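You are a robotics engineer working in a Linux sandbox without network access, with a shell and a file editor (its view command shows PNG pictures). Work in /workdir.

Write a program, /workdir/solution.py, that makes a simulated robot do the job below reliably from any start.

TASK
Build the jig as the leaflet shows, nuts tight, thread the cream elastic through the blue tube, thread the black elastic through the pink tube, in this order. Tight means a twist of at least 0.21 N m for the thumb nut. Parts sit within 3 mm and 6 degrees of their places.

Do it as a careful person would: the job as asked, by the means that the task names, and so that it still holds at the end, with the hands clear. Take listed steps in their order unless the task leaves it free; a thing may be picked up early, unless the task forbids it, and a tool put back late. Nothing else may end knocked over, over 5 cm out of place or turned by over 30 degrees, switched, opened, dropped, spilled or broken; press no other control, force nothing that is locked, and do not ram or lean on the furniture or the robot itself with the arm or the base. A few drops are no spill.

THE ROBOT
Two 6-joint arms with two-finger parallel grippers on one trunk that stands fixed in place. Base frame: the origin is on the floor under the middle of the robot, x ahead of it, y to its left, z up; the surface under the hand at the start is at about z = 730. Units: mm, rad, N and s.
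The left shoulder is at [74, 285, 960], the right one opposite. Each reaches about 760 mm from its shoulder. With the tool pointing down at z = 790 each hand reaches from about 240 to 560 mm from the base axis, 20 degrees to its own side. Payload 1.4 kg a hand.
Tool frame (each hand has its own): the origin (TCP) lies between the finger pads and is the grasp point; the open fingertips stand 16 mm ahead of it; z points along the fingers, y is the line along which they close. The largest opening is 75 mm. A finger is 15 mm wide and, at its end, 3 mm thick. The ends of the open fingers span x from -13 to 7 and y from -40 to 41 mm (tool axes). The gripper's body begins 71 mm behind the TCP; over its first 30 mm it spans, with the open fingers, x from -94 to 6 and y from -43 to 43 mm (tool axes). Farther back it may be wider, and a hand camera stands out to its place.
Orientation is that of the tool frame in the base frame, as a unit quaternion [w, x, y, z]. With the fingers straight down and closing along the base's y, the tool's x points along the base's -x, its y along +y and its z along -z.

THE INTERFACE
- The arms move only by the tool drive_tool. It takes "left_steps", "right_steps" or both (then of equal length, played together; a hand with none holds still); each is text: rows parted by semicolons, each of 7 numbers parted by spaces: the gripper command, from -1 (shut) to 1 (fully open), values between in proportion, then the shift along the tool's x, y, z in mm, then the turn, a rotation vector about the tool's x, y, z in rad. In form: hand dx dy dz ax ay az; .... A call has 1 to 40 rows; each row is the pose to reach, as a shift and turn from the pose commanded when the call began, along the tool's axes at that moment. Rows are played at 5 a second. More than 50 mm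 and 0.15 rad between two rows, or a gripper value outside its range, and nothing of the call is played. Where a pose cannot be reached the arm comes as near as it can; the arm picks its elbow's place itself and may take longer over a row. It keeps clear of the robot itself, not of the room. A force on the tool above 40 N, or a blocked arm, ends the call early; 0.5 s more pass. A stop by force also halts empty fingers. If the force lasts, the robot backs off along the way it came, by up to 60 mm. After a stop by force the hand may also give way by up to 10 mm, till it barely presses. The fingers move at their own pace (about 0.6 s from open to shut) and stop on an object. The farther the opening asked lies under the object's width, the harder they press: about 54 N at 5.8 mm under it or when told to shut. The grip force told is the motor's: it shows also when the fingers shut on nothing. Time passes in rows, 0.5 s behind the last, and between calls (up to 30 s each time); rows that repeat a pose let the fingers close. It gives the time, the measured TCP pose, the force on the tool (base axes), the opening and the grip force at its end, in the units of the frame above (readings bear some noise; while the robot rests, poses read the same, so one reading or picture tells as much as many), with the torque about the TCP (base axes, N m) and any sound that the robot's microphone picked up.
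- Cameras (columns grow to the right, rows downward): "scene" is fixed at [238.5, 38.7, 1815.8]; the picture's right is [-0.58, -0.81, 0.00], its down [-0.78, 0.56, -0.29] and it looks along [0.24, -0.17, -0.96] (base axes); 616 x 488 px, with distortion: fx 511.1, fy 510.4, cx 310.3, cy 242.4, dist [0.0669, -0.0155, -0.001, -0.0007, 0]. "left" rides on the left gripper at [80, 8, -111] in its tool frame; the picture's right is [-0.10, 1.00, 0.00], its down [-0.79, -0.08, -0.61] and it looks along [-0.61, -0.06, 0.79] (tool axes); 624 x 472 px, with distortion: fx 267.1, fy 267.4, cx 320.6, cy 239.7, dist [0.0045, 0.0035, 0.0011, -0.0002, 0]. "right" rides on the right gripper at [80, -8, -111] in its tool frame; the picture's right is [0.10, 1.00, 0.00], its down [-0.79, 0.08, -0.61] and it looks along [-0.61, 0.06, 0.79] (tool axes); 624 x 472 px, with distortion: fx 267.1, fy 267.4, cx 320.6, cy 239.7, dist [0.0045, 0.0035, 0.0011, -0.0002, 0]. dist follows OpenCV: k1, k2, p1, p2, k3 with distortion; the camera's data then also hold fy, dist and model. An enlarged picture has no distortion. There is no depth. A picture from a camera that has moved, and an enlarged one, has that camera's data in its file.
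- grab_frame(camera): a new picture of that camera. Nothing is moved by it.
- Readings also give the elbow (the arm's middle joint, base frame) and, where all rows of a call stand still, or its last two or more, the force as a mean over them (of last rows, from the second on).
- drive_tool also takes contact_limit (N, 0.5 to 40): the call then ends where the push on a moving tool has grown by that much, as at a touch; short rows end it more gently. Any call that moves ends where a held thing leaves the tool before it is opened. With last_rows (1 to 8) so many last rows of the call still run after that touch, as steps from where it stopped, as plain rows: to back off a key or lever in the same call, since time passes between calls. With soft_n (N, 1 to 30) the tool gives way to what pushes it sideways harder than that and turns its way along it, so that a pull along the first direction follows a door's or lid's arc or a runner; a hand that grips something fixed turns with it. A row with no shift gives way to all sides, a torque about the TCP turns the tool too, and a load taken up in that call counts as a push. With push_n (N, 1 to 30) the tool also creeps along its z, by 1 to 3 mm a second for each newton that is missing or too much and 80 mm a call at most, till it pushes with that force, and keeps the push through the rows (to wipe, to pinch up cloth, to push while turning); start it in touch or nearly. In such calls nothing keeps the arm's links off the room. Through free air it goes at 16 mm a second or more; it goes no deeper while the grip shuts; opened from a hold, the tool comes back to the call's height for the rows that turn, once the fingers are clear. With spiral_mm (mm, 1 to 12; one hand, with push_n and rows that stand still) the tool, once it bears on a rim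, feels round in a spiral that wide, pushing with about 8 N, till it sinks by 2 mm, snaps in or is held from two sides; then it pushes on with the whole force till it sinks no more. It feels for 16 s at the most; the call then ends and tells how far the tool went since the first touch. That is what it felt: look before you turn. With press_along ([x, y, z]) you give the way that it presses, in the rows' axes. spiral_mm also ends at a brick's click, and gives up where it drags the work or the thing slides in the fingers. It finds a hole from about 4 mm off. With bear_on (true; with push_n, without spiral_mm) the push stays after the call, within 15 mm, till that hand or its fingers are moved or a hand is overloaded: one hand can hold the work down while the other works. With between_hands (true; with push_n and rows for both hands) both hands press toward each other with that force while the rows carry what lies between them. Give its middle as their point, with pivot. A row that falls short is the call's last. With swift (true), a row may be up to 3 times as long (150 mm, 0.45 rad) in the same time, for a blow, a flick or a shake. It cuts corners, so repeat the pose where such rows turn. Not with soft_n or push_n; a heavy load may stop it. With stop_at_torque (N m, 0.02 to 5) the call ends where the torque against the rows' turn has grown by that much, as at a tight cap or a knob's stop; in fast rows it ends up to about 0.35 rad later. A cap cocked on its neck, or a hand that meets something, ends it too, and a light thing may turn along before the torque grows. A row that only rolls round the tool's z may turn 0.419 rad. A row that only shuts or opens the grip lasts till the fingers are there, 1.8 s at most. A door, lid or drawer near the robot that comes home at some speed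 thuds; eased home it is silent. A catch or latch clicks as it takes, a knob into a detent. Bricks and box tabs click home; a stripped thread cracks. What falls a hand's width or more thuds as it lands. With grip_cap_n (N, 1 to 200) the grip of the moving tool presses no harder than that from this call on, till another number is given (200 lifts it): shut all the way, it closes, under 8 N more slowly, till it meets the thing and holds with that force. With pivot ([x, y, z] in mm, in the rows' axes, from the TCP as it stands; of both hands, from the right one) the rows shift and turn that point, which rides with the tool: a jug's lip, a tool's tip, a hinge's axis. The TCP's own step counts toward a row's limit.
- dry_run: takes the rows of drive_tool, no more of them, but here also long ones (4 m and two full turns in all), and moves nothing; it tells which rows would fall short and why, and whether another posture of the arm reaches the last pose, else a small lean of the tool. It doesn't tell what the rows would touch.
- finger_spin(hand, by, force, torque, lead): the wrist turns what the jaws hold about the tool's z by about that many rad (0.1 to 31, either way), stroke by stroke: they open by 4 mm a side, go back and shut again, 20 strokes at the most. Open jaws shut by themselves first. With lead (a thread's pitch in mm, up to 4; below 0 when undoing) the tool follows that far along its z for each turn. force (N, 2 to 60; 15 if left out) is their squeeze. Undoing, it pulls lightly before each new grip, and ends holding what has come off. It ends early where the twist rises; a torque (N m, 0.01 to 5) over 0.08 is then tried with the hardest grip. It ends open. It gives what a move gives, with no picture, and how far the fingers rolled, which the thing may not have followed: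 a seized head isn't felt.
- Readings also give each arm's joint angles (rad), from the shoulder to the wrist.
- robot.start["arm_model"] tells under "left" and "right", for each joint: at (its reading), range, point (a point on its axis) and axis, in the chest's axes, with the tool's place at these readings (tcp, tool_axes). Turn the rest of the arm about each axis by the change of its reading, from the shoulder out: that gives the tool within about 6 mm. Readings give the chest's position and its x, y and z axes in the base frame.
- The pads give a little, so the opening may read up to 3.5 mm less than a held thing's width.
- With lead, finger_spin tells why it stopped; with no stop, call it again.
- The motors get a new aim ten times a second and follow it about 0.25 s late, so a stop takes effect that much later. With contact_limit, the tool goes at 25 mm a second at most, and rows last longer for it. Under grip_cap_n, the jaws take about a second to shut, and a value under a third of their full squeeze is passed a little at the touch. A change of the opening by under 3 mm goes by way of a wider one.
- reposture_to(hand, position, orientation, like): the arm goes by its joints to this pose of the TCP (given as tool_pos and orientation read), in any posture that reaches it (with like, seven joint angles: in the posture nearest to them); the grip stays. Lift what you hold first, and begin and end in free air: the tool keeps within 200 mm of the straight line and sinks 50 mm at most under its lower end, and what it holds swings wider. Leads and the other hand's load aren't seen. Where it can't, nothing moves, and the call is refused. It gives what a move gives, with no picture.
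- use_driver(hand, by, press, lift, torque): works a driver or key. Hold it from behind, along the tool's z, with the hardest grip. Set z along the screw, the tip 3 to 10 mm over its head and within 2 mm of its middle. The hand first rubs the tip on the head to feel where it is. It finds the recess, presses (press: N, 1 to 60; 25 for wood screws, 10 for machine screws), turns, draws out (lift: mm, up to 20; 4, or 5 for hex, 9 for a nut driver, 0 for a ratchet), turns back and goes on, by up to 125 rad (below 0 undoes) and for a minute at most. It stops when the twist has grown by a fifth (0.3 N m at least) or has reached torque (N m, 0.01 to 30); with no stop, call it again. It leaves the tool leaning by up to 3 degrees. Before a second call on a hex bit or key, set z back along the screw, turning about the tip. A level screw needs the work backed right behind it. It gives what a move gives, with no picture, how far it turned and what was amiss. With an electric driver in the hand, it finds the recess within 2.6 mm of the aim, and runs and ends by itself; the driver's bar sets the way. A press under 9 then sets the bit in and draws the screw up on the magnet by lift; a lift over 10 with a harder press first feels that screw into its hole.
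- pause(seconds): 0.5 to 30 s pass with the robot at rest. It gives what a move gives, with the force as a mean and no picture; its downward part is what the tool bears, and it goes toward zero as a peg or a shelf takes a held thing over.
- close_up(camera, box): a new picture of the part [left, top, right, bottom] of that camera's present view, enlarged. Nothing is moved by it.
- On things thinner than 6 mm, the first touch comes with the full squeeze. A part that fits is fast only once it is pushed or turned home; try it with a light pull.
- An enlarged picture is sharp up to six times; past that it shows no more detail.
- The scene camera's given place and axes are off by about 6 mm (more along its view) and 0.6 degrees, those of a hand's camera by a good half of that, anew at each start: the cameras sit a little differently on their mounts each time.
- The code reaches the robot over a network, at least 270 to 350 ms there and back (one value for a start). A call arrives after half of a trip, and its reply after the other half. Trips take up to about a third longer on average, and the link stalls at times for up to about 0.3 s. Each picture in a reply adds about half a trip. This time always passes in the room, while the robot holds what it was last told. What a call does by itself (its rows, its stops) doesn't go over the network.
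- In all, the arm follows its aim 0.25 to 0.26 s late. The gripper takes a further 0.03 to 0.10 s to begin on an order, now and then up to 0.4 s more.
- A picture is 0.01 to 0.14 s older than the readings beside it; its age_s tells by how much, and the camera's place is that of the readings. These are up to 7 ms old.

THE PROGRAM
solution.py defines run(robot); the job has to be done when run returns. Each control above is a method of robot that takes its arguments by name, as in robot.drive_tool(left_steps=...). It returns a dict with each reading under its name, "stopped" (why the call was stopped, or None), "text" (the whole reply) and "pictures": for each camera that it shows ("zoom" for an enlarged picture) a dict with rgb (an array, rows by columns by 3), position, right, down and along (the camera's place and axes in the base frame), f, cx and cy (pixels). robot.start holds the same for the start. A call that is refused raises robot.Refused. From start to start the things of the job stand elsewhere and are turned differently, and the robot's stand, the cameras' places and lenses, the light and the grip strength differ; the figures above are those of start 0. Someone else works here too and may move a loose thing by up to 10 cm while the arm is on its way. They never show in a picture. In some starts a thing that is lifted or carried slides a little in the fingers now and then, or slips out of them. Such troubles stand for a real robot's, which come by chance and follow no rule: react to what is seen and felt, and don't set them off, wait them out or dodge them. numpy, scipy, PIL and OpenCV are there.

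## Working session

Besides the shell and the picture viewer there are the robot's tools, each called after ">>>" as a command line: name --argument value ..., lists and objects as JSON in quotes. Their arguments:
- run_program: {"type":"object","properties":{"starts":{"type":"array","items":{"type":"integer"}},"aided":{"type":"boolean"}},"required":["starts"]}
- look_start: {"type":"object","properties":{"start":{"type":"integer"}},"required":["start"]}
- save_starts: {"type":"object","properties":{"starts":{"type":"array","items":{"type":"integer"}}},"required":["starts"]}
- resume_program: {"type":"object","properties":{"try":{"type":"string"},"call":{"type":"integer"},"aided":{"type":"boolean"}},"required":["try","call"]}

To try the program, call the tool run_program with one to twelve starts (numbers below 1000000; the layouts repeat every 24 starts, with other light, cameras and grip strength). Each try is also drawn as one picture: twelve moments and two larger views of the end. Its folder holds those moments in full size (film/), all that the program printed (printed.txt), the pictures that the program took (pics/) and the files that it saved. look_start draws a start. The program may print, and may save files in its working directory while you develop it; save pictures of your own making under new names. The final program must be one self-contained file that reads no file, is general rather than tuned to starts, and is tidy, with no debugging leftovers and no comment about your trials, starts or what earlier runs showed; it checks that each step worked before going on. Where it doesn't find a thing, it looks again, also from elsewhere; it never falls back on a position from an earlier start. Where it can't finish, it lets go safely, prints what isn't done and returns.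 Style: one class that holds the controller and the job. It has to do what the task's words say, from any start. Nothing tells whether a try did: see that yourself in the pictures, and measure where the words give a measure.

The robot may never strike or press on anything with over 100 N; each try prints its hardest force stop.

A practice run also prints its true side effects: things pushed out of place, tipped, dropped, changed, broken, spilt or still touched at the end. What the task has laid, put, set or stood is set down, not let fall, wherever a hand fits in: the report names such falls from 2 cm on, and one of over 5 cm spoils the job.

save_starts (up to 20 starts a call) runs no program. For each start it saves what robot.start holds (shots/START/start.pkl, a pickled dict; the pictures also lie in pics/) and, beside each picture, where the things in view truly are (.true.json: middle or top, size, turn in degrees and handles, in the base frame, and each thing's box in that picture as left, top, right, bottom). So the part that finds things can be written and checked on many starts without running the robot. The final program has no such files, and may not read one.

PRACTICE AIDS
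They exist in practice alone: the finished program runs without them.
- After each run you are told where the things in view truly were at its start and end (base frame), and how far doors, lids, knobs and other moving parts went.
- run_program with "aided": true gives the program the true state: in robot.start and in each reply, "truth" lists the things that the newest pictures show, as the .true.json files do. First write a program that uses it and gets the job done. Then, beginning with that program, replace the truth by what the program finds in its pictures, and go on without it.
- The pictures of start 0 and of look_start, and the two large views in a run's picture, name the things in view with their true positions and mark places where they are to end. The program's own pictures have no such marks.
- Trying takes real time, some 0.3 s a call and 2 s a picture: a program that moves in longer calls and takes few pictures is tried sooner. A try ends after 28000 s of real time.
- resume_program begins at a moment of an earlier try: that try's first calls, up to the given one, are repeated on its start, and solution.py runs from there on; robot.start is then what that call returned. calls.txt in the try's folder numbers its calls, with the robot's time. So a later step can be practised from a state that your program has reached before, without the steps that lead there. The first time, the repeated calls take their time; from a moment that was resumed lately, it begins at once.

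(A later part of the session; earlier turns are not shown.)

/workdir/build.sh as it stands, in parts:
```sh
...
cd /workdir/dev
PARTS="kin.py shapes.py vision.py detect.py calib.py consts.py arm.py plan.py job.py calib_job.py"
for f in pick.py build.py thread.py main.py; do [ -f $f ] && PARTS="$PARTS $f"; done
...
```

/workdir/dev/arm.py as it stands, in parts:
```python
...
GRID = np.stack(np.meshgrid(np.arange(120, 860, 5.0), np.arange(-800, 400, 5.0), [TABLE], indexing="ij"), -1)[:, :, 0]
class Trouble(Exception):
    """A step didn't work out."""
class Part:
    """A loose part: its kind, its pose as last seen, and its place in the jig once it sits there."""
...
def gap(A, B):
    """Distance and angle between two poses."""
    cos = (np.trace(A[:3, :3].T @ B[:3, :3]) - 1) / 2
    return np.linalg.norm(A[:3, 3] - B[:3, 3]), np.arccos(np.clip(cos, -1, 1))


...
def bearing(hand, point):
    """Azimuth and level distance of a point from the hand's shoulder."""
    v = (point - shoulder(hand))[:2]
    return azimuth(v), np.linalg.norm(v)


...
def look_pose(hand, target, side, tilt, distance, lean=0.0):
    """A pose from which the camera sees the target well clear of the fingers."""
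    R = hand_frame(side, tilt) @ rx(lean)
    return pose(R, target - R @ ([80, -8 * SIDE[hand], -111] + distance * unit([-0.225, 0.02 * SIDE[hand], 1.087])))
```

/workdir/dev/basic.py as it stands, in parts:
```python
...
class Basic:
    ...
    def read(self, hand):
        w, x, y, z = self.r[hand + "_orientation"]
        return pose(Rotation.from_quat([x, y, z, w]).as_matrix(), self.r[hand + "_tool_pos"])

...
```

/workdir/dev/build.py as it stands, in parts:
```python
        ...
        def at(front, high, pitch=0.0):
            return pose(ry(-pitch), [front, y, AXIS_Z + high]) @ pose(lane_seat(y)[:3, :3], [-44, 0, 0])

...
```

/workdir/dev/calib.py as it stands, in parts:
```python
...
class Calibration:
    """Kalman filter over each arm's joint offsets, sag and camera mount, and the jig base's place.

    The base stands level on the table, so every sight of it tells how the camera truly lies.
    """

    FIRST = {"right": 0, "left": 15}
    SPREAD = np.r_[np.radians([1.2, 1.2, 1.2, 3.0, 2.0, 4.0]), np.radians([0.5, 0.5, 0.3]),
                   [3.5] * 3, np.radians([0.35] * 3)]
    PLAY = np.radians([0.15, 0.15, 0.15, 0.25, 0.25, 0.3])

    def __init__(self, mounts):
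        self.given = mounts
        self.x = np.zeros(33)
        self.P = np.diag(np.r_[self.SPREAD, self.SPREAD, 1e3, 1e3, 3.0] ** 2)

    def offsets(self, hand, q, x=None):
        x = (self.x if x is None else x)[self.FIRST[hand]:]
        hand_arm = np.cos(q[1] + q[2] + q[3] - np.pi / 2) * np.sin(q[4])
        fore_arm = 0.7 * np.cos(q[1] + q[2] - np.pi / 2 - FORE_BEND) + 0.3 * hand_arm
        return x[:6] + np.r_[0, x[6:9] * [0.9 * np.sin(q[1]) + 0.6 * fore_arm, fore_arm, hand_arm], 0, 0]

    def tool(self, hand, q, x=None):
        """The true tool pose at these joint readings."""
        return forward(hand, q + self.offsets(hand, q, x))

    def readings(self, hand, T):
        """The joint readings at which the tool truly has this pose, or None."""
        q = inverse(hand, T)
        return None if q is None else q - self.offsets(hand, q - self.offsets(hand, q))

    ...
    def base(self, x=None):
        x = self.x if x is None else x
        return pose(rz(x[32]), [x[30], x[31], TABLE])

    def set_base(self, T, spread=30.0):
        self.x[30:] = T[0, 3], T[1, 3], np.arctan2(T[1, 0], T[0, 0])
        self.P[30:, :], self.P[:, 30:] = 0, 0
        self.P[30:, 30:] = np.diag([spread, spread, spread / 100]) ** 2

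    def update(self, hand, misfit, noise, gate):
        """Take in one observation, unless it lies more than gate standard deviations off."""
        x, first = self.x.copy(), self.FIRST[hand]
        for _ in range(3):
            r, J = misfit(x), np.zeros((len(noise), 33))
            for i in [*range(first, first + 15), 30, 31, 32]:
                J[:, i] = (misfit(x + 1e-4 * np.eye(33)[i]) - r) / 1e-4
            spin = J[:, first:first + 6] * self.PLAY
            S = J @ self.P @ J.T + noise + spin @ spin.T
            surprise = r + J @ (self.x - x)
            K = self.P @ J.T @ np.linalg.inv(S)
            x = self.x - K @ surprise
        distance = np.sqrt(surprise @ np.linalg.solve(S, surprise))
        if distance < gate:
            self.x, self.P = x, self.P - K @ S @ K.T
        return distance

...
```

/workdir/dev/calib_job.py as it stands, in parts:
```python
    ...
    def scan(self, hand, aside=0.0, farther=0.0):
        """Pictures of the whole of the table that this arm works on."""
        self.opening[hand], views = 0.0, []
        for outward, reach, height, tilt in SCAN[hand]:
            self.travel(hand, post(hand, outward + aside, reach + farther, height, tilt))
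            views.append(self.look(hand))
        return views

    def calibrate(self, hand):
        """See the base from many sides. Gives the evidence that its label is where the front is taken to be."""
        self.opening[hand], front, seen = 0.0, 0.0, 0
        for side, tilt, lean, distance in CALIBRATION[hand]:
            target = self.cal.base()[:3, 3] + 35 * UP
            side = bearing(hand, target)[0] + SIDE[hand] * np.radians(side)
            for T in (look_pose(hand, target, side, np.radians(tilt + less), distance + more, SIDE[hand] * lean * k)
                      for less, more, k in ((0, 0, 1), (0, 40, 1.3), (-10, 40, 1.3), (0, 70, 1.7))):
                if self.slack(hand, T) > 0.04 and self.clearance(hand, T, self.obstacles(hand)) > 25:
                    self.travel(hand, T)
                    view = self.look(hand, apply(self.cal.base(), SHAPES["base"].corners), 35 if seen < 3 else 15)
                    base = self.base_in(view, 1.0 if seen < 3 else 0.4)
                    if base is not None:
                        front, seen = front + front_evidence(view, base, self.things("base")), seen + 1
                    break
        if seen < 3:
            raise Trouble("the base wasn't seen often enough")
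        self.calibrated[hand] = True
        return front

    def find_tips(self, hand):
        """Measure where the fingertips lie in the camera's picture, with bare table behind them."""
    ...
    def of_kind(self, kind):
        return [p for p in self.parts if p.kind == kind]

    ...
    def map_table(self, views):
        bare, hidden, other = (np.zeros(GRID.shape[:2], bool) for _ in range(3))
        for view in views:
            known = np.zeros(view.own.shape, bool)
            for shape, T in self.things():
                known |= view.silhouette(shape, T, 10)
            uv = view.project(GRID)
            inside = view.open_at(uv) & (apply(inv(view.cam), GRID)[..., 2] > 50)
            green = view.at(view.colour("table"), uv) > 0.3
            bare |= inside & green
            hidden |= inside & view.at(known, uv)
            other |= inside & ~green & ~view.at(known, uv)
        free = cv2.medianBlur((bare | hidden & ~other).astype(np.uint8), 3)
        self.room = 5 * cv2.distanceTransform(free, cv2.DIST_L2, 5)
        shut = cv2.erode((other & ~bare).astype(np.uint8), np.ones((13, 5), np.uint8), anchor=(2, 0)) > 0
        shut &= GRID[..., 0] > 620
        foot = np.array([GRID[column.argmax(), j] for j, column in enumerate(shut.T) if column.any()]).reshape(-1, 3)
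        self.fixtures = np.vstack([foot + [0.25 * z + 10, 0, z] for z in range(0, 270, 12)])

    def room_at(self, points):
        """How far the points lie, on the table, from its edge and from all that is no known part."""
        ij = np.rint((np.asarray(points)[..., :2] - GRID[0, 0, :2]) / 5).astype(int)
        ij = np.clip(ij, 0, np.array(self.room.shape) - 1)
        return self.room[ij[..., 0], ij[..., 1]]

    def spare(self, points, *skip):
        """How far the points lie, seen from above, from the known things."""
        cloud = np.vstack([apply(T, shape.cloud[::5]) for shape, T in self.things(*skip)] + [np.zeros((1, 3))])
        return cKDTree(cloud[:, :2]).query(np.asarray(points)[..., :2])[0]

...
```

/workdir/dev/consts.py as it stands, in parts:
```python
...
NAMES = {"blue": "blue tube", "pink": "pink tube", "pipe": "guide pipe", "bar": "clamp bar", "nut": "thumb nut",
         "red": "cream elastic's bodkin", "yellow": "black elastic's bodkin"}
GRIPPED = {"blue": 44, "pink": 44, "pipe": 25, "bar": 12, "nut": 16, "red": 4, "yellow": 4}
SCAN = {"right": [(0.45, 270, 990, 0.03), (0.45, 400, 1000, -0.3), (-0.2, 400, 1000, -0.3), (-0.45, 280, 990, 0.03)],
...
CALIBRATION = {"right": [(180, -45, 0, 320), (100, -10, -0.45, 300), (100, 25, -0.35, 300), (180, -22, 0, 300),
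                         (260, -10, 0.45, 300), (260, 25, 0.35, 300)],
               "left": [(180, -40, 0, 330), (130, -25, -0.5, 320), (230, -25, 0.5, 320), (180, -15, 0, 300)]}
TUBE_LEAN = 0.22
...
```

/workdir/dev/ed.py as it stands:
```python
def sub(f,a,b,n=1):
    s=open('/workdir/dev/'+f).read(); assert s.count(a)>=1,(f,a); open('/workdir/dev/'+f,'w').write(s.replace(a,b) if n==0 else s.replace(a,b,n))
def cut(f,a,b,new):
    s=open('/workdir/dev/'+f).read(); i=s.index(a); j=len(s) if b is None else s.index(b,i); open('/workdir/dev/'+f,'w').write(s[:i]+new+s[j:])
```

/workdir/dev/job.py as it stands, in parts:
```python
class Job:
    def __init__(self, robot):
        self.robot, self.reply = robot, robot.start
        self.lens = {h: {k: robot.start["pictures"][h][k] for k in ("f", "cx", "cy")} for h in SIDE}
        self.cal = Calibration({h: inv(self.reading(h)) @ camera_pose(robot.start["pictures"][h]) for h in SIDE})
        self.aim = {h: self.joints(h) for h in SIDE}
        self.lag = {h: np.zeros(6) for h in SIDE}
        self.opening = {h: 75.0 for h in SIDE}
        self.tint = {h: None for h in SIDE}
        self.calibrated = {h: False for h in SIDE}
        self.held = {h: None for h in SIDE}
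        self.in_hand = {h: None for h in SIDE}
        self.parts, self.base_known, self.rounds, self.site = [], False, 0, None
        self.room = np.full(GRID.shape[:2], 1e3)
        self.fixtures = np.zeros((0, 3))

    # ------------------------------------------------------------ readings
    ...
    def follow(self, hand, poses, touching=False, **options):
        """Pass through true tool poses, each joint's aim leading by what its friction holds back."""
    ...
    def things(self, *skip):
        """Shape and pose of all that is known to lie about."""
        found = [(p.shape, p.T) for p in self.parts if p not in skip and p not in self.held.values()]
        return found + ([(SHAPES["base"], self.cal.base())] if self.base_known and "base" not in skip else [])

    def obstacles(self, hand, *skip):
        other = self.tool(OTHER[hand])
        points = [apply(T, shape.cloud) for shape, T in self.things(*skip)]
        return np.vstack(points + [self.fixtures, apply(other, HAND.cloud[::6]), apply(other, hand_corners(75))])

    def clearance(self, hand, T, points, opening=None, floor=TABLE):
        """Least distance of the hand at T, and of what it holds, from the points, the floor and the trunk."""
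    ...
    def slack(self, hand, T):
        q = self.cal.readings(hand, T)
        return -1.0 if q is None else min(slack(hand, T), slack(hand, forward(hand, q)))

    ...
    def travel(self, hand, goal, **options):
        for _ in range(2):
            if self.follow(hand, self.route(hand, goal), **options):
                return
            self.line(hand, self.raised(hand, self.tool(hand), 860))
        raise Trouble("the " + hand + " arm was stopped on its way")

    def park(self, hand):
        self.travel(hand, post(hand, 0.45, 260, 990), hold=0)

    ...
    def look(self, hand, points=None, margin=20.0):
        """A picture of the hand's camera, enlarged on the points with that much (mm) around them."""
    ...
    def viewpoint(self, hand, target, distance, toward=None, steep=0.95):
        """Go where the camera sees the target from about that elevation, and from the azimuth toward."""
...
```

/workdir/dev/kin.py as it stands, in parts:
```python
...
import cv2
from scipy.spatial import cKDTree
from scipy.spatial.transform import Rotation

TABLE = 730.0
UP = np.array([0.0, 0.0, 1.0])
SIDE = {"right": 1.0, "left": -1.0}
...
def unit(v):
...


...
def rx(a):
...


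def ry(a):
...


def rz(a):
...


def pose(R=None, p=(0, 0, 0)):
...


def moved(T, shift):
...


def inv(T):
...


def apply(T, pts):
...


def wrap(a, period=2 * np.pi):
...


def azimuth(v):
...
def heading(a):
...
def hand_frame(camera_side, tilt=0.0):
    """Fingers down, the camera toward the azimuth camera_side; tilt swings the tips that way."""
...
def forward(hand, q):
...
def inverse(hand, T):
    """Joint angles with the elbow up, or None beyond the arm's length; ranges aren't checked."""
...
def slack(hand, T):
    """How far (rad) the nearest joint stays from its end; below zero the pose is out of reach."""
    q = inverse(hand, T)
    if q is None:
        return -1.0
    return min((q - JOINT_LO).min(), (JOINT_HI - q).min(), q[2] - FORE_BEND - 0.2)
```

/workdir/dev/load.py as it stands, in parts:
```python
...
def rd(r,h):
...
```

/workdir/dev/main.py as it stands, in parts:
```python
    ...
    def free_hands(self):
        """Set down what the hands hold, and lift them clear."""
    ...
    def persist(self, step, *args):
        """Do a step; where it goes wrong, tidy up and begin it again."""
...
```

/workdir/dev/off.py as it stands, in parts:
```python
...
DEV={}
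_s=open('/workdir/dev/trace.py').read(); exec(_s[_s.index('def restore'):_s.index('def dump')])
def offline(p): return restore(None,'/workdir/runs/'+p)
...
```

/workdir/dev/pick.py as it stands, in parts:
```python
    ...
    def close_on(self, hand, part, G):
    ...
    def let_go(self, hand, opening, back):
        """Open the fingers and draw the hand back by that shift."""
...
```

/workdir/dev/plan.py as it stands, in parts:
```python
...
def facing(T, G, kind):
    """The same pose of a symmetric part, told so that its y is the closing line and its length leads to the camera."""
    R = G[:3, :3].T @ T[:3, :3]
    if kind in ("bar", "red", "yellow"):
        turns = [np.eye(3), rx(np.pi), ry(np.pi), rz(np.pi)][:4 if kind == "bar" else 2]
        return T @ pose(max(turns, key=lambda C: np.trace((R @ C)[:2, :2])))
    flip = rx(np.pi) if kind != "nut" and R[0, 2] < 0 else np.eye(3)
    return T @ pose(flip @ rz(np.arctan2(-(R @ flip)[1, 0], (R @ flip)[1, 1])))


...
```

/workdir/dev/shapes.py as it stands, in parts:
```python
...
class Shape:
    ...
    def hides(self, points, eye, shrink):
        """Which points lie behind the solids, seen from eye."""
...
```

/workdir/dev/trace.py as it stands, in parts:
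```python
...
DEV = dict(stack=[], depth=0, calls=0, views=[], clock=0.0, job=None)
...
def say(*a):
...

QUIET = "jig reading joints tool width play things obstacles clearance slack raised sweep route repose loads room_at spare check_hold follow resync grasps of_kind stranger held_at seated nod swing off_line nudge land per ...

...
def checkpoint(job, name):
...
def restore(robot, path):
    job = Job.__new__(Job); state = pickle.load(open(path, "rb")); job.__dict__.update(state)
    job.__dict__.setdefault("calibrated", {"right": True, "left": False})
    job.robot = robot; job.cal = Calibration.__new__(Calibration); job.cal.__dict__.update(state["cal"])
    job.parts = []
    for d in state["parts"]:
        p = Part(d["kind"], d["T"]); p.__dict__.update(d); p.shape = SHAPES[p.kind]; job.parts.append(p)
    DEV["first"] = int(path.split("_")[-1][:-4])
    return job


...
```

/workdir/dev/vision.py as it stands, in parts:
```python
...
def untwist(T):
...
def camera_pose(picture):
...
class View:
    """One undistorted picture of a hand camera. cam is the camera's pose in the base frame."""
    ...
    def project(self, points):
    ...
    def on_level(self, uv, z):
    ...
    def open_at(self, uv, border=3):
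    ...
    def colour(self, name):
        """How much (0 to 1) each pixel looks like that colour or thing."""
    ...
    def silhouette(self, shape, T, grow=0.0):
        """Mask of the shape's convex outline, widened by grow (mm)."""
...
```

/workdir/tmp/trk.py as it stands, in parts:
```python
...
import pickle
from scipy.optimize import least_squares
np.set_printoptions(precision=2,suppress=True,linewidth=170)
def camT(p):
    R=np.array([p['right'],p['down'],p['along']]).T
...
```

```bash
cd /workdir/dev; python3 - <<'E'
from ed import *
sub('kin.py','from scipy.spatial import cKDTree\n','from scipy.optimize import least_squares\nfrom scipy.spatial import cKDTree\n')
# calibration: the left arm's stand may lie off
sub('calib.py','''    """Kalman filter over each arm's joint offsets, sag and camera mount, and the jig base's place.
''','''    """Kalman filter over each arm's joint offsets, sag and camera mount, the jig base's place, and how
    far the left shoulder lies off.
''')
sub('calib.py','self.x = np.zeros(33)','self.x = np.zeros(35)')
sub('calib.py','1e3, 1e3, 3.0] ** 2','1e3, 1e3, 3.0, 5.0, 5.0] ** 2')
sub('calib.py','''    def tool(self, hand, q, x=None):
        """The true tool pose at these joint readings."""
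        return forward(hand, q + self.offsets(hand, q, x))
''','''    def stand(self, hand, x=None):
        return np.r_[(self.x if x is None else x)[33:], 0] * (hand == "left")

    def tool(self, hand, q, x=None):
        """The true tool pose at these joint readings."""
        return moved(forward(hand, q + self.offsets(hand, q, x)), self.stand(hand, x))
''')
sub('calib.py','q = inverse(hand, T)','q = inverse(hand, moved(T, -self.stand(hand)))')
sub('calib.py','''        self.x[30:] = T[0, 3], T[1, 3], np.arctan2(T[1, 0], T[0, 0])
        self.P[30:, :], self.P[:, 30:] = 0, 0
        self.P[30:, 30:] = np.diag''','''        self.x[30:33] = T[0, 3], T[1, 3], azimuth(T[:3, 0])
        self.P[30:33, :], self.P[:, 30:33] = 0, 0
        self.P[30:33, 30:33] = np.diag''')
sub('calib.py','np.zeros((len(noise), 33))','np.zeros((len(noise), 35))')
sub('calib.py','''first + 15), 30, 31, 32]:
                J[:, i] = (misfit(x + 1e-4 * np.eye(33)[i])''','''first + 15), *range(30, 35)]:
                J[:, i] = (misfit(x + 1e-4 * np.eye(35)[i])''')
sub('trace.py','''    job.parts = []
    for d in state''','''    if len(job.cal.x) == 33:
        job.cal.x = np.r_[job.cal.x, 0, 0]; job.cal.P = np.pad(job.cal.P, (0, 2)); job.cal.P[33, 33] = job.cal.P[34, 34] = 25
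        job.free = {"right": job.room > 0, "left": np.zeros(job.room.shape, bool)}; job.fixtures = {"right": job.fixtures, "left": np.zeros((0, 3))}; job.through = set()
    job.parts = []
    for d in state''')
sub('job.py','''        self.fixtures = np.zeros((0, 3))
''','''        self.free = {h: np.zeros(GRID.shape[:2], bool) for h in SIDE}
        self.fixtures = {h: np.zeros((0, 3)) for h in SIDE}
        self.through = set()
''')
sub('job.py','[self.fixtures, apply(other','[*self.fixtures.values(), apply(other')
sub('calib_job.py','''        free = cv2.medianBlur((bare | hidden & ~other).astype(np.uint8), 3)
        self.room = 5 * cv2.distanceTransform(free, cv2.DIST_L2, 5)
''','''        hand = views[0].hand
        self.free[hand] = cv2.medianBlur((bare | hidden & ~other).astype(np.uint8), 3) > 0
        self.room = 5 * cv2.distanceTransform((self.free["left"] | self.free["right"]).astype(np.uint8), cv2.DIST_L2, 5)
''')
sub('calib_job.py','shut &= GRID[..., 0] > 620','shut &= (GRID[..., 0] > 620) & (GRID[..., 1] < 240)')
sub('calib_job.py','self.fixtures = np.vstack','self.fixtures[hand] = np.vstack')
sub('calib_job.py','''for less, more, k in ((0, 0, 1), (0, 40, 1.3), (-10, 40, 1.3), (0, 70, 1.7))):''','''for less, more, k in ((0, 0, 1), (0, 40, 1.3), (-10, 40, 1.3), (0, 70, 1.7), (-15, 80, 1.3), (-25, 110, 1.5))):''')
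sub('consts.py','''"left": [(180, -40, 0, 330), (130, -25, -0.5, 320), (230, -25, 0.5, 320), (180, -15, 0, 300)]}''','''"left": [(180, -50, 0, 330), (115, -40, -0.6, 320), (150, -35, -0.4, 400), (180, -35, 0, 300),
                        (215, -40, 0.4, 400), (245, -40, 0.6, 320)]}''')
sub('consts.py','"red": 4, "yellow": 4}','"red": 4.5, "yellow": 4.5}')
sub('plan.py','''    if kind in ("bar", "red", "yellow"):
        turns = [np.eye(3), rx(np.pi), ry(np.pi), rz(np.pi)][:4 if kind == "bar" else 2]
        return T @ pose(max(turns, key=lambda C: np.trace((R @ C)[:2, :2])))
''','''    if kind in ("red", "yellow"):
        return T
    if kind == "bar":
        return T @ pose(max([np.eye(3), rx(np.pi), ry(np.pi), rz(np.pi)], key=lambda C: np.trace((R @ C)[:2, :2])))
''')
s=open('detect.py').read()
s+='''

def find_streak(view, kind, region, depth):
    """The longest narrow patch of a bodkin's colour in the region: its ends' pixels, the slimmer end first,
    and how much slimmer (mm) that is. None where there is none."""
    scale = view.f / depth
    mask = ((view.colour(kind) > 0.5) & (view.own == 0)).astype(np.uint8)
    mask = cv2.morphologyEx(mask, cv2.MORPH_CLOSE, np.ones((3, 3), np.uint8))
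    disc = cv2.getStructuringElement(cv2.MORPH_ELLIPSE, (int(17 * scale) | 1,) * 2)
    mask &= region & ~cv2.dilate(cv2.morphologyEx(mask, cv2.MORPH_OPEN, disc), np.ones((5, 5), np.uint8)).astype(bool)
    count, label, stats, _ = cv2.connectedComponentsWithStats(mask)
    patches = [np.argwhere(label == i)[:, ::-1] / scale for i in range(1, count) if stats[i, 4] > 6 * scale ** 2 + 3]
    narrow = [p for p in patches if len(p) > 50 * scale ** 2 and 0.6 < np.sqrt(np.linalg.eigvalsh(np.cov(p.T))[0]) < 4.5]
    if not narrow:
        return None
    points = max(narrow, key=len)
    for _ in range(2):
        middle, axes = points.mean(0), np.linalg.eigh(np.cov(points.T))[1]
        span = np.ptp((points - middle) @ axes[:, 1]) / 2
        points = np.vstack([p for p in patches if np.abs((p - middle) @ axes[:, 0]).mean() < 4.5
                            and np.abs((p - middle) @ axes[:, 1]).min() < span + 20])
    across, along = ((points - middle) @ axes).T
    ends = np.array([along.min(), along.max()])
    widths = [np.ptp(across[np.abs(along - end) < 5]) for end in ends]
    pixels = scale * (middle + ends[:, None] * axes[:, 1])
    return pixels[np.argsort(widths)], abs(widths[0] - widths[1])


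def fit_bodkin(sightings, guess, spread, pivot=0.0, others=()):
    """The bodkin's pose from its streaks, given as view and end pixels, and its misfit (mm).

    spread bounds the shift (mm) and the pitch and yaw (rad) about the point pivot on its length.
    An end that runs out of sight tells only the streak's line.
    """
    tips = np.array([[74.0, 0, 0], [-75.0, 0, 0]])

    def placed(d):
        return guess @ pose(rz(d[4]) @ ry(d[3]), d[:3] + [pivot, 0, 0]) @ pose(None, [-pivot, 0, 0])

    rules = []
    for view, ends in sightings:
        drawn = view.project(apply(guess, tips))
        ends = ends if (ends[0] - ends[1]) @ (drawn[0] - drawn[1]) > 0 else ends[::-1]
        eye, rays = view.cam[:3, 3], [unit(r) for r in view.rays(ends)]
        normal = unit(np.cross(*rays))
        for tip, ray, end, outward in zip(tips, rays, ends, (unit(ends[0] - ends[1]), unit(ends[1] - ends[0]))):
            spot = np.linalg.lstsq(np.column_stack([guess[:3, 0], -ray]), eye - guess[:3, 3], rcond=None)[0][0]
            rules.append(([np.clip(spot, -75, 75), 0, 0], eye, normal / 0.6))
            beyond = apply(guess, [[spot + np.sign(tip[0]) * 5, 0, 0]])
            hidden = any(s.hides(apply(inv(T), beyond), apply(inv(T), eye), -3)[0] for s, T in others)
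            if view.open_at(end + outward * 6) and not hidden:
                rules.append((tip, eye, np.cross(normal, ray) / 1.5))

    def misfit(d):
        T = placed(d)
        return np.r_[[(apply(T, point) - eye) @ weight for point, eye, weight in rules], d / spread]

    found = least_squares(misfit, np.zeros(5), loss="soft_l1", f_scale=2.0, x_scale=spread)
    return placed(found.x), 0.6 * np.abs(found.fun[:-5]).max()
'''
open('detect.py','w').write(s)
E
cat > thread.py <<'E'

    # ------------------------------------------------------------ threading

    def spot_bodkin(self, hand, kind):
        """Look the table over for a bodkin. Gives it as a part, roughly placed."""
        for attempt in range(3):
            views, found = self.scan(hand, 0.15 * (-1) ** attempt * (attempt > 0), 25.0 * attempt), []
            for view in views:
                spots = view.on_level(np.argwhere(view.own >= 0)[:, ::-1], TABLE + 5).reshape(*view.own.shape, 3)
                region = (np.abs(spots[..., :2] - [470, -150]) < [250, 520]).all(2)
                streak = find_streak(view, kind, region, view.cam[2, 3] - TABLE + 30)
                if streak is not None:
                    tip, rear = view.on_level(streak[0], TABLE + 5)
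                    found.append((abs(np.linalg.norm(tip - rear) - 150), pose(rz(azimuth(tip - rear)), (tip + rear) / 2)))
            short, T = min(found, key=lambda f: f[0], default=(np.inf, None))
            if short < (25, 60, 110)[attempt]:
                self.parts = [p for p in self.parts if p.kind != kind] + [Part(kind, T)]
                self.map_table(views)
                return self.parts[-1]
        raise Trouble("the " + NAMES[kind] + " wasn't found")

    def streak_of(self, view, part, T, leeway):
        return find_streak(view, part.kind, view.silhouette(part.shape, T, leeway), apply(inv(view.cam), T[:3, 3])[2])

    def measure_bodkin(self, hand, part):
        """Fix a lying bodkin's pose from aside and from above. Gives the sightings, or None."""
        sightings, slimmer = [], 0.0
        for turn, steep in ((0.0, 0.75), (0.0, 1.35)):
            sides = [azimuth(part.T[:3, 0]) + s * np.pi / 2 for s in (-1, 1)]
            toward = min(sides, key=lambda a: heading(a) @ heading(bearing(hand, part.T[:3, 3])[0]))
            self.viewpoint(hand, part.T[:3, 3], 240, toward, steep)
            view = self.look(hand, apply(part.T, part.shape.corners), 45)
            streak = self.streak_of(view, part, part.T, 45)
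            if streak is None:
                return None
            sightings.append((view, streak[0]))
            part.T, misfit = fit_bodkin(sightings, part.T, [30, 30, 8, 0.1, 0.4], 0, self.things(part))
            tip = view.project(apply(part.T, [75, 0, 0]))
            slimmer += streak[1] * np.sign(np.diff(np.linalg.norm(streak[0] - tip, axis=1))[0])
            say("bodkin", part.T, np.degrees([azimuth(part.T[:3, 0]), part.T[2, 0]]), "misfit", misfit, "slimmer", slimmer)
        if slimmer < 0:
            part.T = part.T @ pose(rz(np.pi))
        return sightings if misfit < 4 else None

    def bodkin_grasp(self, hand, part, view, places, tilts, turns=(0.0,)):
        """The best way to pinch the bodkin with the fingertips' corners, at one of these places along it and
        with the camera toward its rear, turned by one of turns: tool pose and opening, or None."""
        T, points, ranked = part.T, self.obstacles(hand, part), []
        pitch, wood, bare = np.arcsin(T[2, 0]), view.colour("wood"), view.colour("table")
        for place, place_cost in places:
            touch = apply(T, [place, 0, 0])
            touch[2] = max(TABLE - 1.5, touch[2] - 8.5)
            for turn in turns:
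                skew = abs(wrap(turn, np.pi))
                for opening in np.array([26, 17]) + 25 * skew:
                    for tilt in tilts:
                        R = hand_frame(azimuth(T[:3, 0]) + np.pi + turn, np.clip(tilt - pitch * np.cos(turn), -0.85, 0.3))
                        G = pose(R, touch - R @ [7 * (tilt < -0.1), 0, 16])
                        reach = min(self.slack(hand, moved(G, z * UP)) for z in (0, 45))
                        if reach < 0.06:
                            continue
                        feet = np.array([touch + x * heading(azimuth(R[:, 0])) + s * y * R[:, 1]
                                         for x in np.arange(-13, 12, 3.0) for s in (-1, 1)
                                         for y in np.arange(opening / 2 - 2, opening / 2 + 9, 2.0)])
                        uv = view.project(np.column_stack([feet[:, :2], np.full(len(feet), TABLE + 8)]))
                        blocked = (view.at(wood, uv) > 0.5).mean()
                        cost = place_cost + 100 * blocked + 12 * (view.at(bare, uv) < 0.3).mean() + 4 * skew
                        if blocked < 0.05:
                            ranked.append((cost + (opening < 20) - 10 * min(reach, 0.25), G, opening))
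        for _, G, opening in sorted(ranked, key=lambda r: r[0]):
            if min(self.clearance(hand, moved(G, z * UP), points, opening, TABLE - 20) for z in (0, 20, 40)) > 4:
                return G, opening
        return None

    def pinch(self, hand, part, sightings, grasp):
        """Take the bodkin up, once a look from over the grasp shows it still there."""
        G, self.opening[hand] = grasp
        before = part.T
        self.travel(hand, moved(G, 42 * UP), hold=3)
        view = self.look(hand, apply(part.T, part.shape.corners), 15)
        streak = self.streak_of(view, part, part.T, 14)
        if streak is None:
            return False
        part.T, misfit = fit_bodkin([(view, streak[0])], part.T, [2, 6, 0.5, 0.005, 0.05], 0, self.things(part))
        say("pinch", untwist(inv(before) @ part.T) * [1, 1, 1, 57, 57, 57], "misfit", misfit)
        if misfit > 5 or gap(before, part.T)[0] > 12:
            return False
        G = pose(G[:3, :3], np.r_[apply(part.T @ inv(before), G[:3, 3])[:2], G[2, 3]])
        return self.close_on(hand, part, G)

    def lay_handy(self, hand):
        """Lay the held bodkin on a bare spot near by, turned so that the left hand can take it by its rear."""
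        part, points, ranked = self.held[hand], self.obstacles(hand), []
        low = apply(inv(self.in_hand[hand]), [0, 0, 16])[2]
        for x in range(300, 540, 20):
            for y in range(-40, 220, 20):
                for yaw in np.radians([-100, -80, -60, -40]):
                    T = pose(rz(yaw), [x, y, TABLE + max(2.5, -low)])
                    line = apply(T, [(s, 0, 0) for s in range(-90, 80, 15)])
                    room = min(self.room_at(line).min(), 30)
                    if room >= 15:
                        ranked.append((0.1 * gap(T, part.T)[0] + 10 * gap(T, part.T)[1] - room, T, line))
        for _, T, line in sorted(ranked, key=lambda r: r[0]):
            G, again = T @ inv(self.in_hand[hand]), T @ pose(hand_frame(np.pi, -0.75), [-70, 0, 15])
            if (min(self.slack(hand, G), self.slack(hand, moved(G, 40 * UP))) > 0.06 and self.slack("left", again) > 0.25
                    and self.spare(line, part).min() > 25 and self.clearance(hand, G, points, 30, TABLE - 20) > 8):
                self.travel(hand, moved(G, 30 * UP))
                self.follow(hand, [moved(G, z * UP) for z in (16, 6, 1, -1)], touching=True, hold=3)
                return self.let_go(hand, 24, 50 * UP)
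        raise Trouble("no free place for the " + NAMES[part.kind])

    def take_bodkin(self, kind, tilt):
        """Take the bodkin by its rear end with the left hand, so that it lies level when the hand has that tilt."""
        hand = "left"
        part = (self.of_kind(kind) or [None])[0]
        for _ in range(7):
            part = part or self.spot_bodkin(hand, kind)
            sightings = self.measure_bodkin(hand, part)
            if sightings is None:
                part = None
                continue
            view = sightings[-1][0]
            grasp = self.bodkin_grasp(hand, part, view, [(-62, 0), (-66, 1), (-58, 1), (-55, 2)], [tilt], (0, -0.15, 0.15))
            if grasp is not None:
                if self.pinch(hand, part, sightings, grasp):
                    return part
                continue
            turns = [a + b for a in (0, np.pi) for b in (0, -0.3, 0.3, -0.6, 0.6)]
            grasp = self.bodkin_grasp(hand, part, view, [(x, abs(x + 20) / 40) for x in range(-65, 56, 15)],
                                      [0, -0.3, -0.6], turns)
            if grasp is None:
                raise Trouble("the " + NAMES[kind] + " can't be reached")
            if self.pinch(hand, part, sightings, grasp):
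                self.lay_handy(hand)
        raise Trouble("the " + NAMES[kind] + " couldn't be taken up")
E
cat > script.py <<'E'

RESUME = None


def script(job, resumed):
    job.persist(job.survey)
    job.persist(job.set_base_right)
    job.park("right")
    job.calibrate("left")
    job.find_tips("left")
    checkpoint(job, "left")
    for kind in ("red", "yellow"):
        try:
            part = job.take_bodkin(kind, -0.68)
            say("in_hand", job.in_hand["left"][:3, 3], job.in_hand["left"][:3, 0])
            job.line("left", moved(job.tool("left"), 30 * UP))
            job.look("left")
            say("held at", job.tool("left") @ job.in_hand["left"], [t for t in DEV.get("truth", []) if t["name"] == "bodkin"].__str__())
            job.lay_handy("left")
        except Trouble as e:
            say("FAILED", str(e))
            job.free_hands()
E
sed -i 's/QUIET = "jig reading/QUIET = "jig streak_of reading/' trace.py; cd ..; ./build.sh
cat > tmp/t7.py <<'E'
exec(open('/workdir/dev/off.py').read())
import json
for s in range(12):
    st=pickle.load(open('shots/%d/start.pkl'%s,'rb')); p=st['pictures']['left']; cam=camera_pose(p); mount=inv(rd(st,'left'))@cam
    v=View(p,'left',None,75,mount,cam); out=[]
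    for kind in ('red','yellow'):
        spots = v.on_level(np.argwhere(v.own >= 0)[:, ::-1], TABLE + 5).reshape(*v.own.shape, 3)
        region = (np.abs(spots[..., :2] - [470, -150]) < [250, 520]).all(2)
        r=find_streak(v,kind,region,cam[2,3]-TABLE+30)
        if r is None: out.append(None); continue
        a,b=v.on_level(r[0],TABLE+5); out.append('%s len %.0f yaw %.0f d %.1f'%(((a+b)/2)[:2].round(),np.linalg.norm(a-b),np.degrees(azimuth(a-b)),r[1]))
    print(s,out)
for st in ('026_start0/state_198','026_start1/state_206','026_start2/state_209','026_start3/state_245','026_start4/state_271','026_start5/state_123'):
    job=offline(st+'.pkl'); hand='left'; out=[]
    for side, tilt, lean, distance in CALIBRATION[hand]:
        target = job.cal.base()[:3, 3] + 35 * UP; side = bearing(hand, target)[0] + SIDE[hand] * np.radians(side)
        ok=[i for i,T in enumerate(look_pose(hand, target, side, np.radians(tilt + less), distance + more, SIDE[hand] * lean * k) for less, more, k in ((0, 0, 1), (0, 40, 1.3), (-10, 40, 1.3), (0, 70, 1.7), (-15, 80, 1.3), (-25, 110, 1.5))) if job.slack(hand,T)>0.04 and job.clearance(hand,T,job.obstacles(hand))>25]
        out.append(ok[:1])
    print(st,out)
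E
python3 tmp/t7.py
```

```text
0 ['[288.  85.] len 135 yaw -108 d 3.2', '[434. 212.] len 52 yaw -81 d 0.3']
1 ['[414.  75.] len 100 yaw -85 d 0.0', '[567.  25.] len 150 yaw -97 d 0.0']
2 ['[387. 108.] len 141 yaw -104 d 1.7', '[509.  55.] len 104 yaw -78 d 2.0']
3 ['[387.  63.] len 132 yaw -93 d 1.3', '[597.  63.] len 85 yaw 126 d 0.0']
4 ['[338. 124.] len 130 yaw 96 d 0.0', '[495.  42.] len 96 yaw -89 d 1.5']
5 ['[367.  36.] len 131 yaw -88 d 1.2', '[497.  -3.] len 85 yaw -88 d 2.9']
6 ['[560. 113.] len 117 yaw -96 d 1.6', '[530.  14.] len 150 yaw 91 d 0.0']
7 ['[334.  37.] len 130 yaw -100 d 1.3', '[503.  35.] len 93 yaw -105 d 0.3']
8 ['[408.  66.] len 108 yaw -112 d 1.8', '[585.  35.] len 142 yaw -110 d 0.8']
9 ['[403. 185.] len 42 yaw 111 d 1.8', '[540.  98.] len 88 yaw 115 d 0.5']
10 ['[353.  67.] len 128 yaw -104 d 0.4', '[481.  78.] len 62 yaw -75 d 1.9']
11 ['[453.  43.] len 68 yaw -90 d 0.3', '[558.  63.] len 44 yaw -97 d 1.4']
026_start0/state_198 [[0], [0], [0], [2], [0], [0]]
026_start1/state_206 [[0], [], [0], [1], [0], [0]]
026_start2/state_209 [[0], [0], [0], [2], [0], [0]]
026_start3/state_245 [[0], [], [0], [1], [0], [0]]
026_start4/state_271 [[0], [], [0], [1], [0], [0]]
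026_start5/state_123 [[0], [0], [0], [1], [0], [0]]
```

```bash
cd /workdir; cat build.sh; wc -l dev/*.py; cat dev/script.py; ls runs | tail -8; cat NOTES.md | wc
```

```text
#!/bin/sh
cd /workdir/dev
PARTS="kin.py shapes.py vision.py detect.py calib.py consts.py arm.py plan.py job.py calib_job.py"
for f in pick.py build.py thread.py main.py; do [ -f $f ] && PARTS="$PARTS $f"; done
if [ "$1" = final ]; then cat $PARTS > ../solution.py; else cat $PARTS trace.py script.py > ../solution.py; fi
python3 -c "import ast;ast.parse(open('/workdir/solution.py').read())" && (python3 -m pyflakes ../solution.py 2>/dev/null | grep -v redefin | head; true)
    63 dev/arm.py
    81 dev/basic.py
   331 dev/build.py
    83 dev/calib.py
   137 dev/calib_job.py
    14 dev/calls.py
    18 dev/consts.py
     9 dev/crop.py
   204 dev/detect.py
    22 dev/e1.py
    31 dev/e2.py
    32 dev/e3.py
    34 dev/e4.py
    31 dev/e5.py
    37 dev/e6.py
     4 dev/ed.py
    19 dev/evaldet.py
   297 dev/job.py
   120 dev/kin.py
    32 dev/load.py
    30 dev/main.py
     9 dev/mont.py
    20 dev/off.py
   324 dev/pick.py
    67 dev/plan.py
    22 dev/script.py
    10 dev/script_main.py
   218 dev/shapes.py
    17 dev/show.py
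    14 dev/sum.py
   135 dev/thread.py
   145 dev/trace.py
   284 dev/vision.py
  2894 total

RESUME = None


def script(job, resumed):
    job.persist(job.survey)
    job.persist(job.set_base_right)
    job.park("right")
    job.calibrate("left")
    job.find_tips("left")
    checkpoint(job, "left")
    for kind in ("red", "yellow"):
        try:
            part = job.take_bodkin(kind, -0.68)
            say("in_hand", job.in_hand["left"][:3, 3], job.in_hand["left"][:3, 0])
            job.line("left", moved(job.tool("left"), 30 * UP))
            job.look("left")
            say("held at", job.tool("left") @ job.in_hand["left"], [t for t in DEV.get("truth", []) if t["name"] == "bodkin"].__str__())
            job.lay_handy("left")
        except Trouble as e:
            say("FAILED", str(e))
            job.free_hands()
024_start9
025_start9
026_start0
026_start1
026_start2
026_start3
026_start4
026_start5
     26     736    4368
```

```bash
cd /workdir; cat dev/thread.py; cat dev/main.py; cat dev/script_main.py
```

```text
    # ------------------------------------------------------------ threading

    def spot_bodkin(self, hand, kind):
        """Look the table over for a bodkin. Gives it as a part, roughly placed."""
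        for attempt in range(3):
            views, found = self.scan(hand, 0.15 * (-1) ** attempt * (attempt > 0), 25.0 * attempt), []
            for view in views:
                spots = view.on_level(np.argwhere(view.own >= 0)[:, ::-1], TABLE + 5).reshape(*view.own.shape, 3)
                region = (np.abs(spots[..., :2] - [470, -150]) < [250, 520]).all(2)
                streak = find_streak(view, kind, region, view.cam[2, 3] - TABLE + 30)
                if streak is not None:
                    tip, rear = view.on_level(streak[0], TABLE + 5)
                    found.append((abs(np.linalg.norm(tip - rear) - 150), pose(rz(azimuth(tip - rear)), (tip + rear) / 2)))
            short, T = min(found, key=lambda f: f[0], default=(np.inf, None))
            if short < (25, 60, 110)[attempt]:
                self.parts = [p for p in self.parts if p.kind != kind] + [Part(kind, T)]
                self.map_table(views)
                return self.parts[-1]
        raise Trouble("the " + NAMES[kind] + " wasn't found")

    def streak_of(self, view, part, T, leeway):
        return find_streak(view, part.kind, view.silhouette(part.shape, T, leeway), apply(inv(view.cam), T[:3, 3])[2])

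    def measure_bodkin(self, hand, part):
        """Fix a lying bodkin's pose from aside and from above. Gives the sightings, or None."""
        sightings, slimmer = [], 0.0
        for turn, steep in ((0.0, 0.75), (0.0, 1.35)):
            sides = [azimuth(part.T[:3, 0]) + s * np.pi / 2 for s in (-1, 1)]
            toward = min(sides, key=lambda a: heading(a) @ heading(bearing(hand, part.T[:3, 3])[0]))
            self.viewpoint(hand, part.T[:3, 3], 240, toward, steep)
            view = self.look(hand, apply(part.T, part.shape.corners), 45)
            streak = self.streak_of(view, part, part.T, 45)
            if streak is None:
                return None
            sightings.append((view, streak[0]))
            part.T, misfit = fit_bodkin(sightings, part.T, [30, 30, 8, 0.1, 0.4], 0, self.things(part))
            tip = view.project(apply(part.T, [75, 0, 0]))
            slimmer += streak[1] * np.sign(np.diff(np.linalg.norm(streak[0] - tip, axis=1))[0])
            say("bodkin", part.T, np.degrees([azimuth(part.T[:3, 0]), part.T[2, 0]]), "misfit", misfit, "slimmer", slimmer)
        if slimmer < 0:
            part.T = part.T @ pose(rz(np.pi))
        return sightings if misfit < 4 else None

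    def bodkin_grasp(self, hand, part, view, places, tilts, turns=(0.0,)):
        """The best way to pinch the bodkin with the fingertips' corners, at one of these places along it and
        with the camera toward its rear, turned by one of turns: tool pose and opening, or None."""
        T, points, ranked = part.T, self.obstacles(hand, part), []
        pitch, wood, bare = np.arcsin(T[2, 0]), view.colour("wood"), view.colour("table")
        for place, place_cost in places:
            touch = apply(T, [place, 0, 0])
            touch[2] = max(TABLE - 1.5, touch[2] - 8.5)
            for turn in turns:
                skew = abs(wrap(turn, np.pi))
                for opening in np.array([26, 17]) + 25 * skew:
                    for tilt in tilts:
                        R = hand_frame(azimuth(T[:3, 0]) + np.pi + turn, np.clip(tilt - pitch * np.cos(turn), -0.85, 0.3))
                        G = pose(R, touch - R @ [7 * (tilt < -0.1), 0, 16])
                        reach = min(self.slack(hand, moved(G, z * UP)) for z in (0, 45))
                        if reach < 0.06:
                            continue
                        feet = np.array([touch + x * heading(azimuth(R[:, 0])) + s * y * R[:, 1]
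                                         for x in np.arange(-13, 12, 3.0) for s in (-1, 1)
                                         for y in np.arange(opening / 2 - 2, opening / 2 + 9, 2.0)])
                        uv = view.project(np.column_stack([feet[:, :2], np.full(len(feet), TABLE + 8)]))
                        blocked = (view.at(wood, uv) > 0.5).mean()
                        cost = place_cost + 100 * blocked + 12 * (view.at(bare, uv) < 0.3).mean() + 4 * skew
                        if blocked < 0.05:
                            ranked.append((cost + (opening < 20) - 10 * min(reach, 0.25), G, opening))
        for _, G, opening in sorted(ranked, key=lambda r: r[0]):
            if min(self.clearance(hand, moved(G, z * UP), points, opening, TABLE - 20) for z in (0, 20, 40)) > 4:
                return G, opening
        return None

    def pinch(self, hand, part, sightings, grasp):
        """Take the bodkin up, once a look from over the grasp shows it still there."""
        G, self.opening[hand] = grasp
        before = part.T
        self.travel(hand, moved(G, 42 * UP), hold=3)
        view = self.look(hand, apply(part.T, part.shape.corners), 15)
        streak = self.streak_of(view, part, part.T, 14)
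        if streak is None:
            return False
        part.T, misfit = fit_bodkin([(view, streak[0])], part.T, [2, 6, 0.5, 0.005, 0.05], 0, self.things(part))
        say("pinch", untwist(inv(before) @ part.T) * [1, 1, 1, 57, 57, 57], "misfit", misfit)
        if misfit > 5 or gap(before, part.T)[0] > 12:
            return False
        G = pose(G[:3, :3], np.r_[apply(part.T @ inv(before), G[:3, 3])[:2], G[2, 3]])
        return self.close_on(hand, part, G)

    def lay_handy(self, hand):
        """Lay the held bodkin on a bare spot near by, turned so that the left hand can take it by its rear."""
        part, points, ranked = self.held[hand], self.obstacles(hand), []
        low = apply(inv(self.in_hand[hand]), [0, 0, 16])[2]
        for x in range(300, 540, 20):
            for y in range(-40, 220, 20):
                for yaw in np.radians([-100, -80, -60, -40]):
                    T = pose(rz(yaw), [x, y, TABLE + max(2.5, -low)])
                    line = apply(T, [(s, 0, 0) for s in range(-90, 80, 15)])
                    room = min(self.room_at(line).min(), 30)
                    if room >= 15:
                        ranked.append((0.1 * gap(T, part.T)[0] + 10 * gap(T, part.T)[1] - room, T, line))
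        for _, T, line in sorted(ranked, key=lambda r: r[0]):
            G, again = T @ inv(self.in_hand[hand]), T @ pose(hand_frame(np.pi, -0.75), [-70, 0, 15])
            if (min(self.slack(hand, G), self.slack(hand, moved(G, 40 * UP))) > 0.06 and self.slack("left", again) > 0.25
                    and self.spare(line, part).min() > 25 and self.clearance(hand, G, points, 30, TABLE - 20) > 8):
                self.travel(hand, moved(G, 30 * UP))
                self.follow(hand, [moved(G, z * UP) for z in (16, 6, 1, -1)], touching=True, hold=3)
                return self.let_go(hand, 24, 50 * UP)
        raise Trouble("no free place for the " + NAMES[part.kind])

    def take_bodkin(self, kind, tilt):
        """Take the bodkin by its rear end with the left hand, so that it lies level when the hand has that tilt."""
        hand = "left"
        part = (self.of_kind(kind) or [None])[0]
        for _ in range(7):
            part = part or self.spot_bodkin(hand, kind)
            sightings = self.measure_bodkin(hand, part)
            if sightings is None:
                part = None
                continue
            view = sightings[-1][0]
            grasp = self.bodkin_grasp(hand, part, view, [(-62, 0), (-66, 1), (-58, 1), (-55, 2)], [tilt], (0, -0.15, 0.15))
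            if grasp is not None:
                if self.pinch(hand, part, sightings, grasp):
                    return part
                continue
            turns = [a + b for a in (0, np.pi) for b in (0, -0.3, 0.3, -0.6, 0.6)]
            grasp = self.bodkin_grasp(hand, part, view, [(x, abs(x + 20) / 40) for x in range(-65, 56, 15)],
                                      [0, -0.3, -0.6], turns)
            if grasp is None:
                raise Trouble("the " + NAMES[kind] + " can't be reached")
            if self.pinch(hand, part, sightings, grasp):
                self.lay_handy(hand)
        raise Trouble("the " + NAMES[kind] + " couldn't be taken up")

    # ------------------------------------------------------------ the job as a whole

    def free_hands(self):
        """Set down what the hands hold, and lift them clear."""
        for hand in SIDE:
            try:
                self.check_hold(hand)
                if self.held[hand]:
                    self.line(hand, moved(self.tool(hand), 40 * UP))
                    self.put_down(hand)
                elif self.tool(hand)[2, 3] < TABLE + 130:
                    self.line(hand, moved(self.tool(hand), 50 * UP))
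            except Trouble as trouble:
                print(trouble)

    def persist(self, step, *args):
        """Do a step; where it goes wrong, tidy up and begin it again."""
        for tries_left in range(5, -1, -1):
            try:
                return step(*args)
            except Trouble as trouble:
                print(trouble)
                self.free_hands()
                if not tries_left:
                    raise


def run(robot):
    pass

RESUME = "016_start9/state_243.pkl"


def script(job, resumed):
    steps = [(job.survey,), (job.set_base_right,), (job.lay_tube, "blue", -LANE_Y), (job.lay_tube, "pink", LANE_Y),
             (job.slide_pipe, -LANE_Y), (job.slide_pipe, LANE_Y), (job.fit_bar, STUD_X), (job.fit_bar, -STUD_X),
             (job.screw_nut, STUD_X), (job.screw_nut, -STUD_X)]
    for step in steps[2 + sum(p.seat is not None for p in job.parts) if resumed else 0:]:
        job.persist(*step)
```

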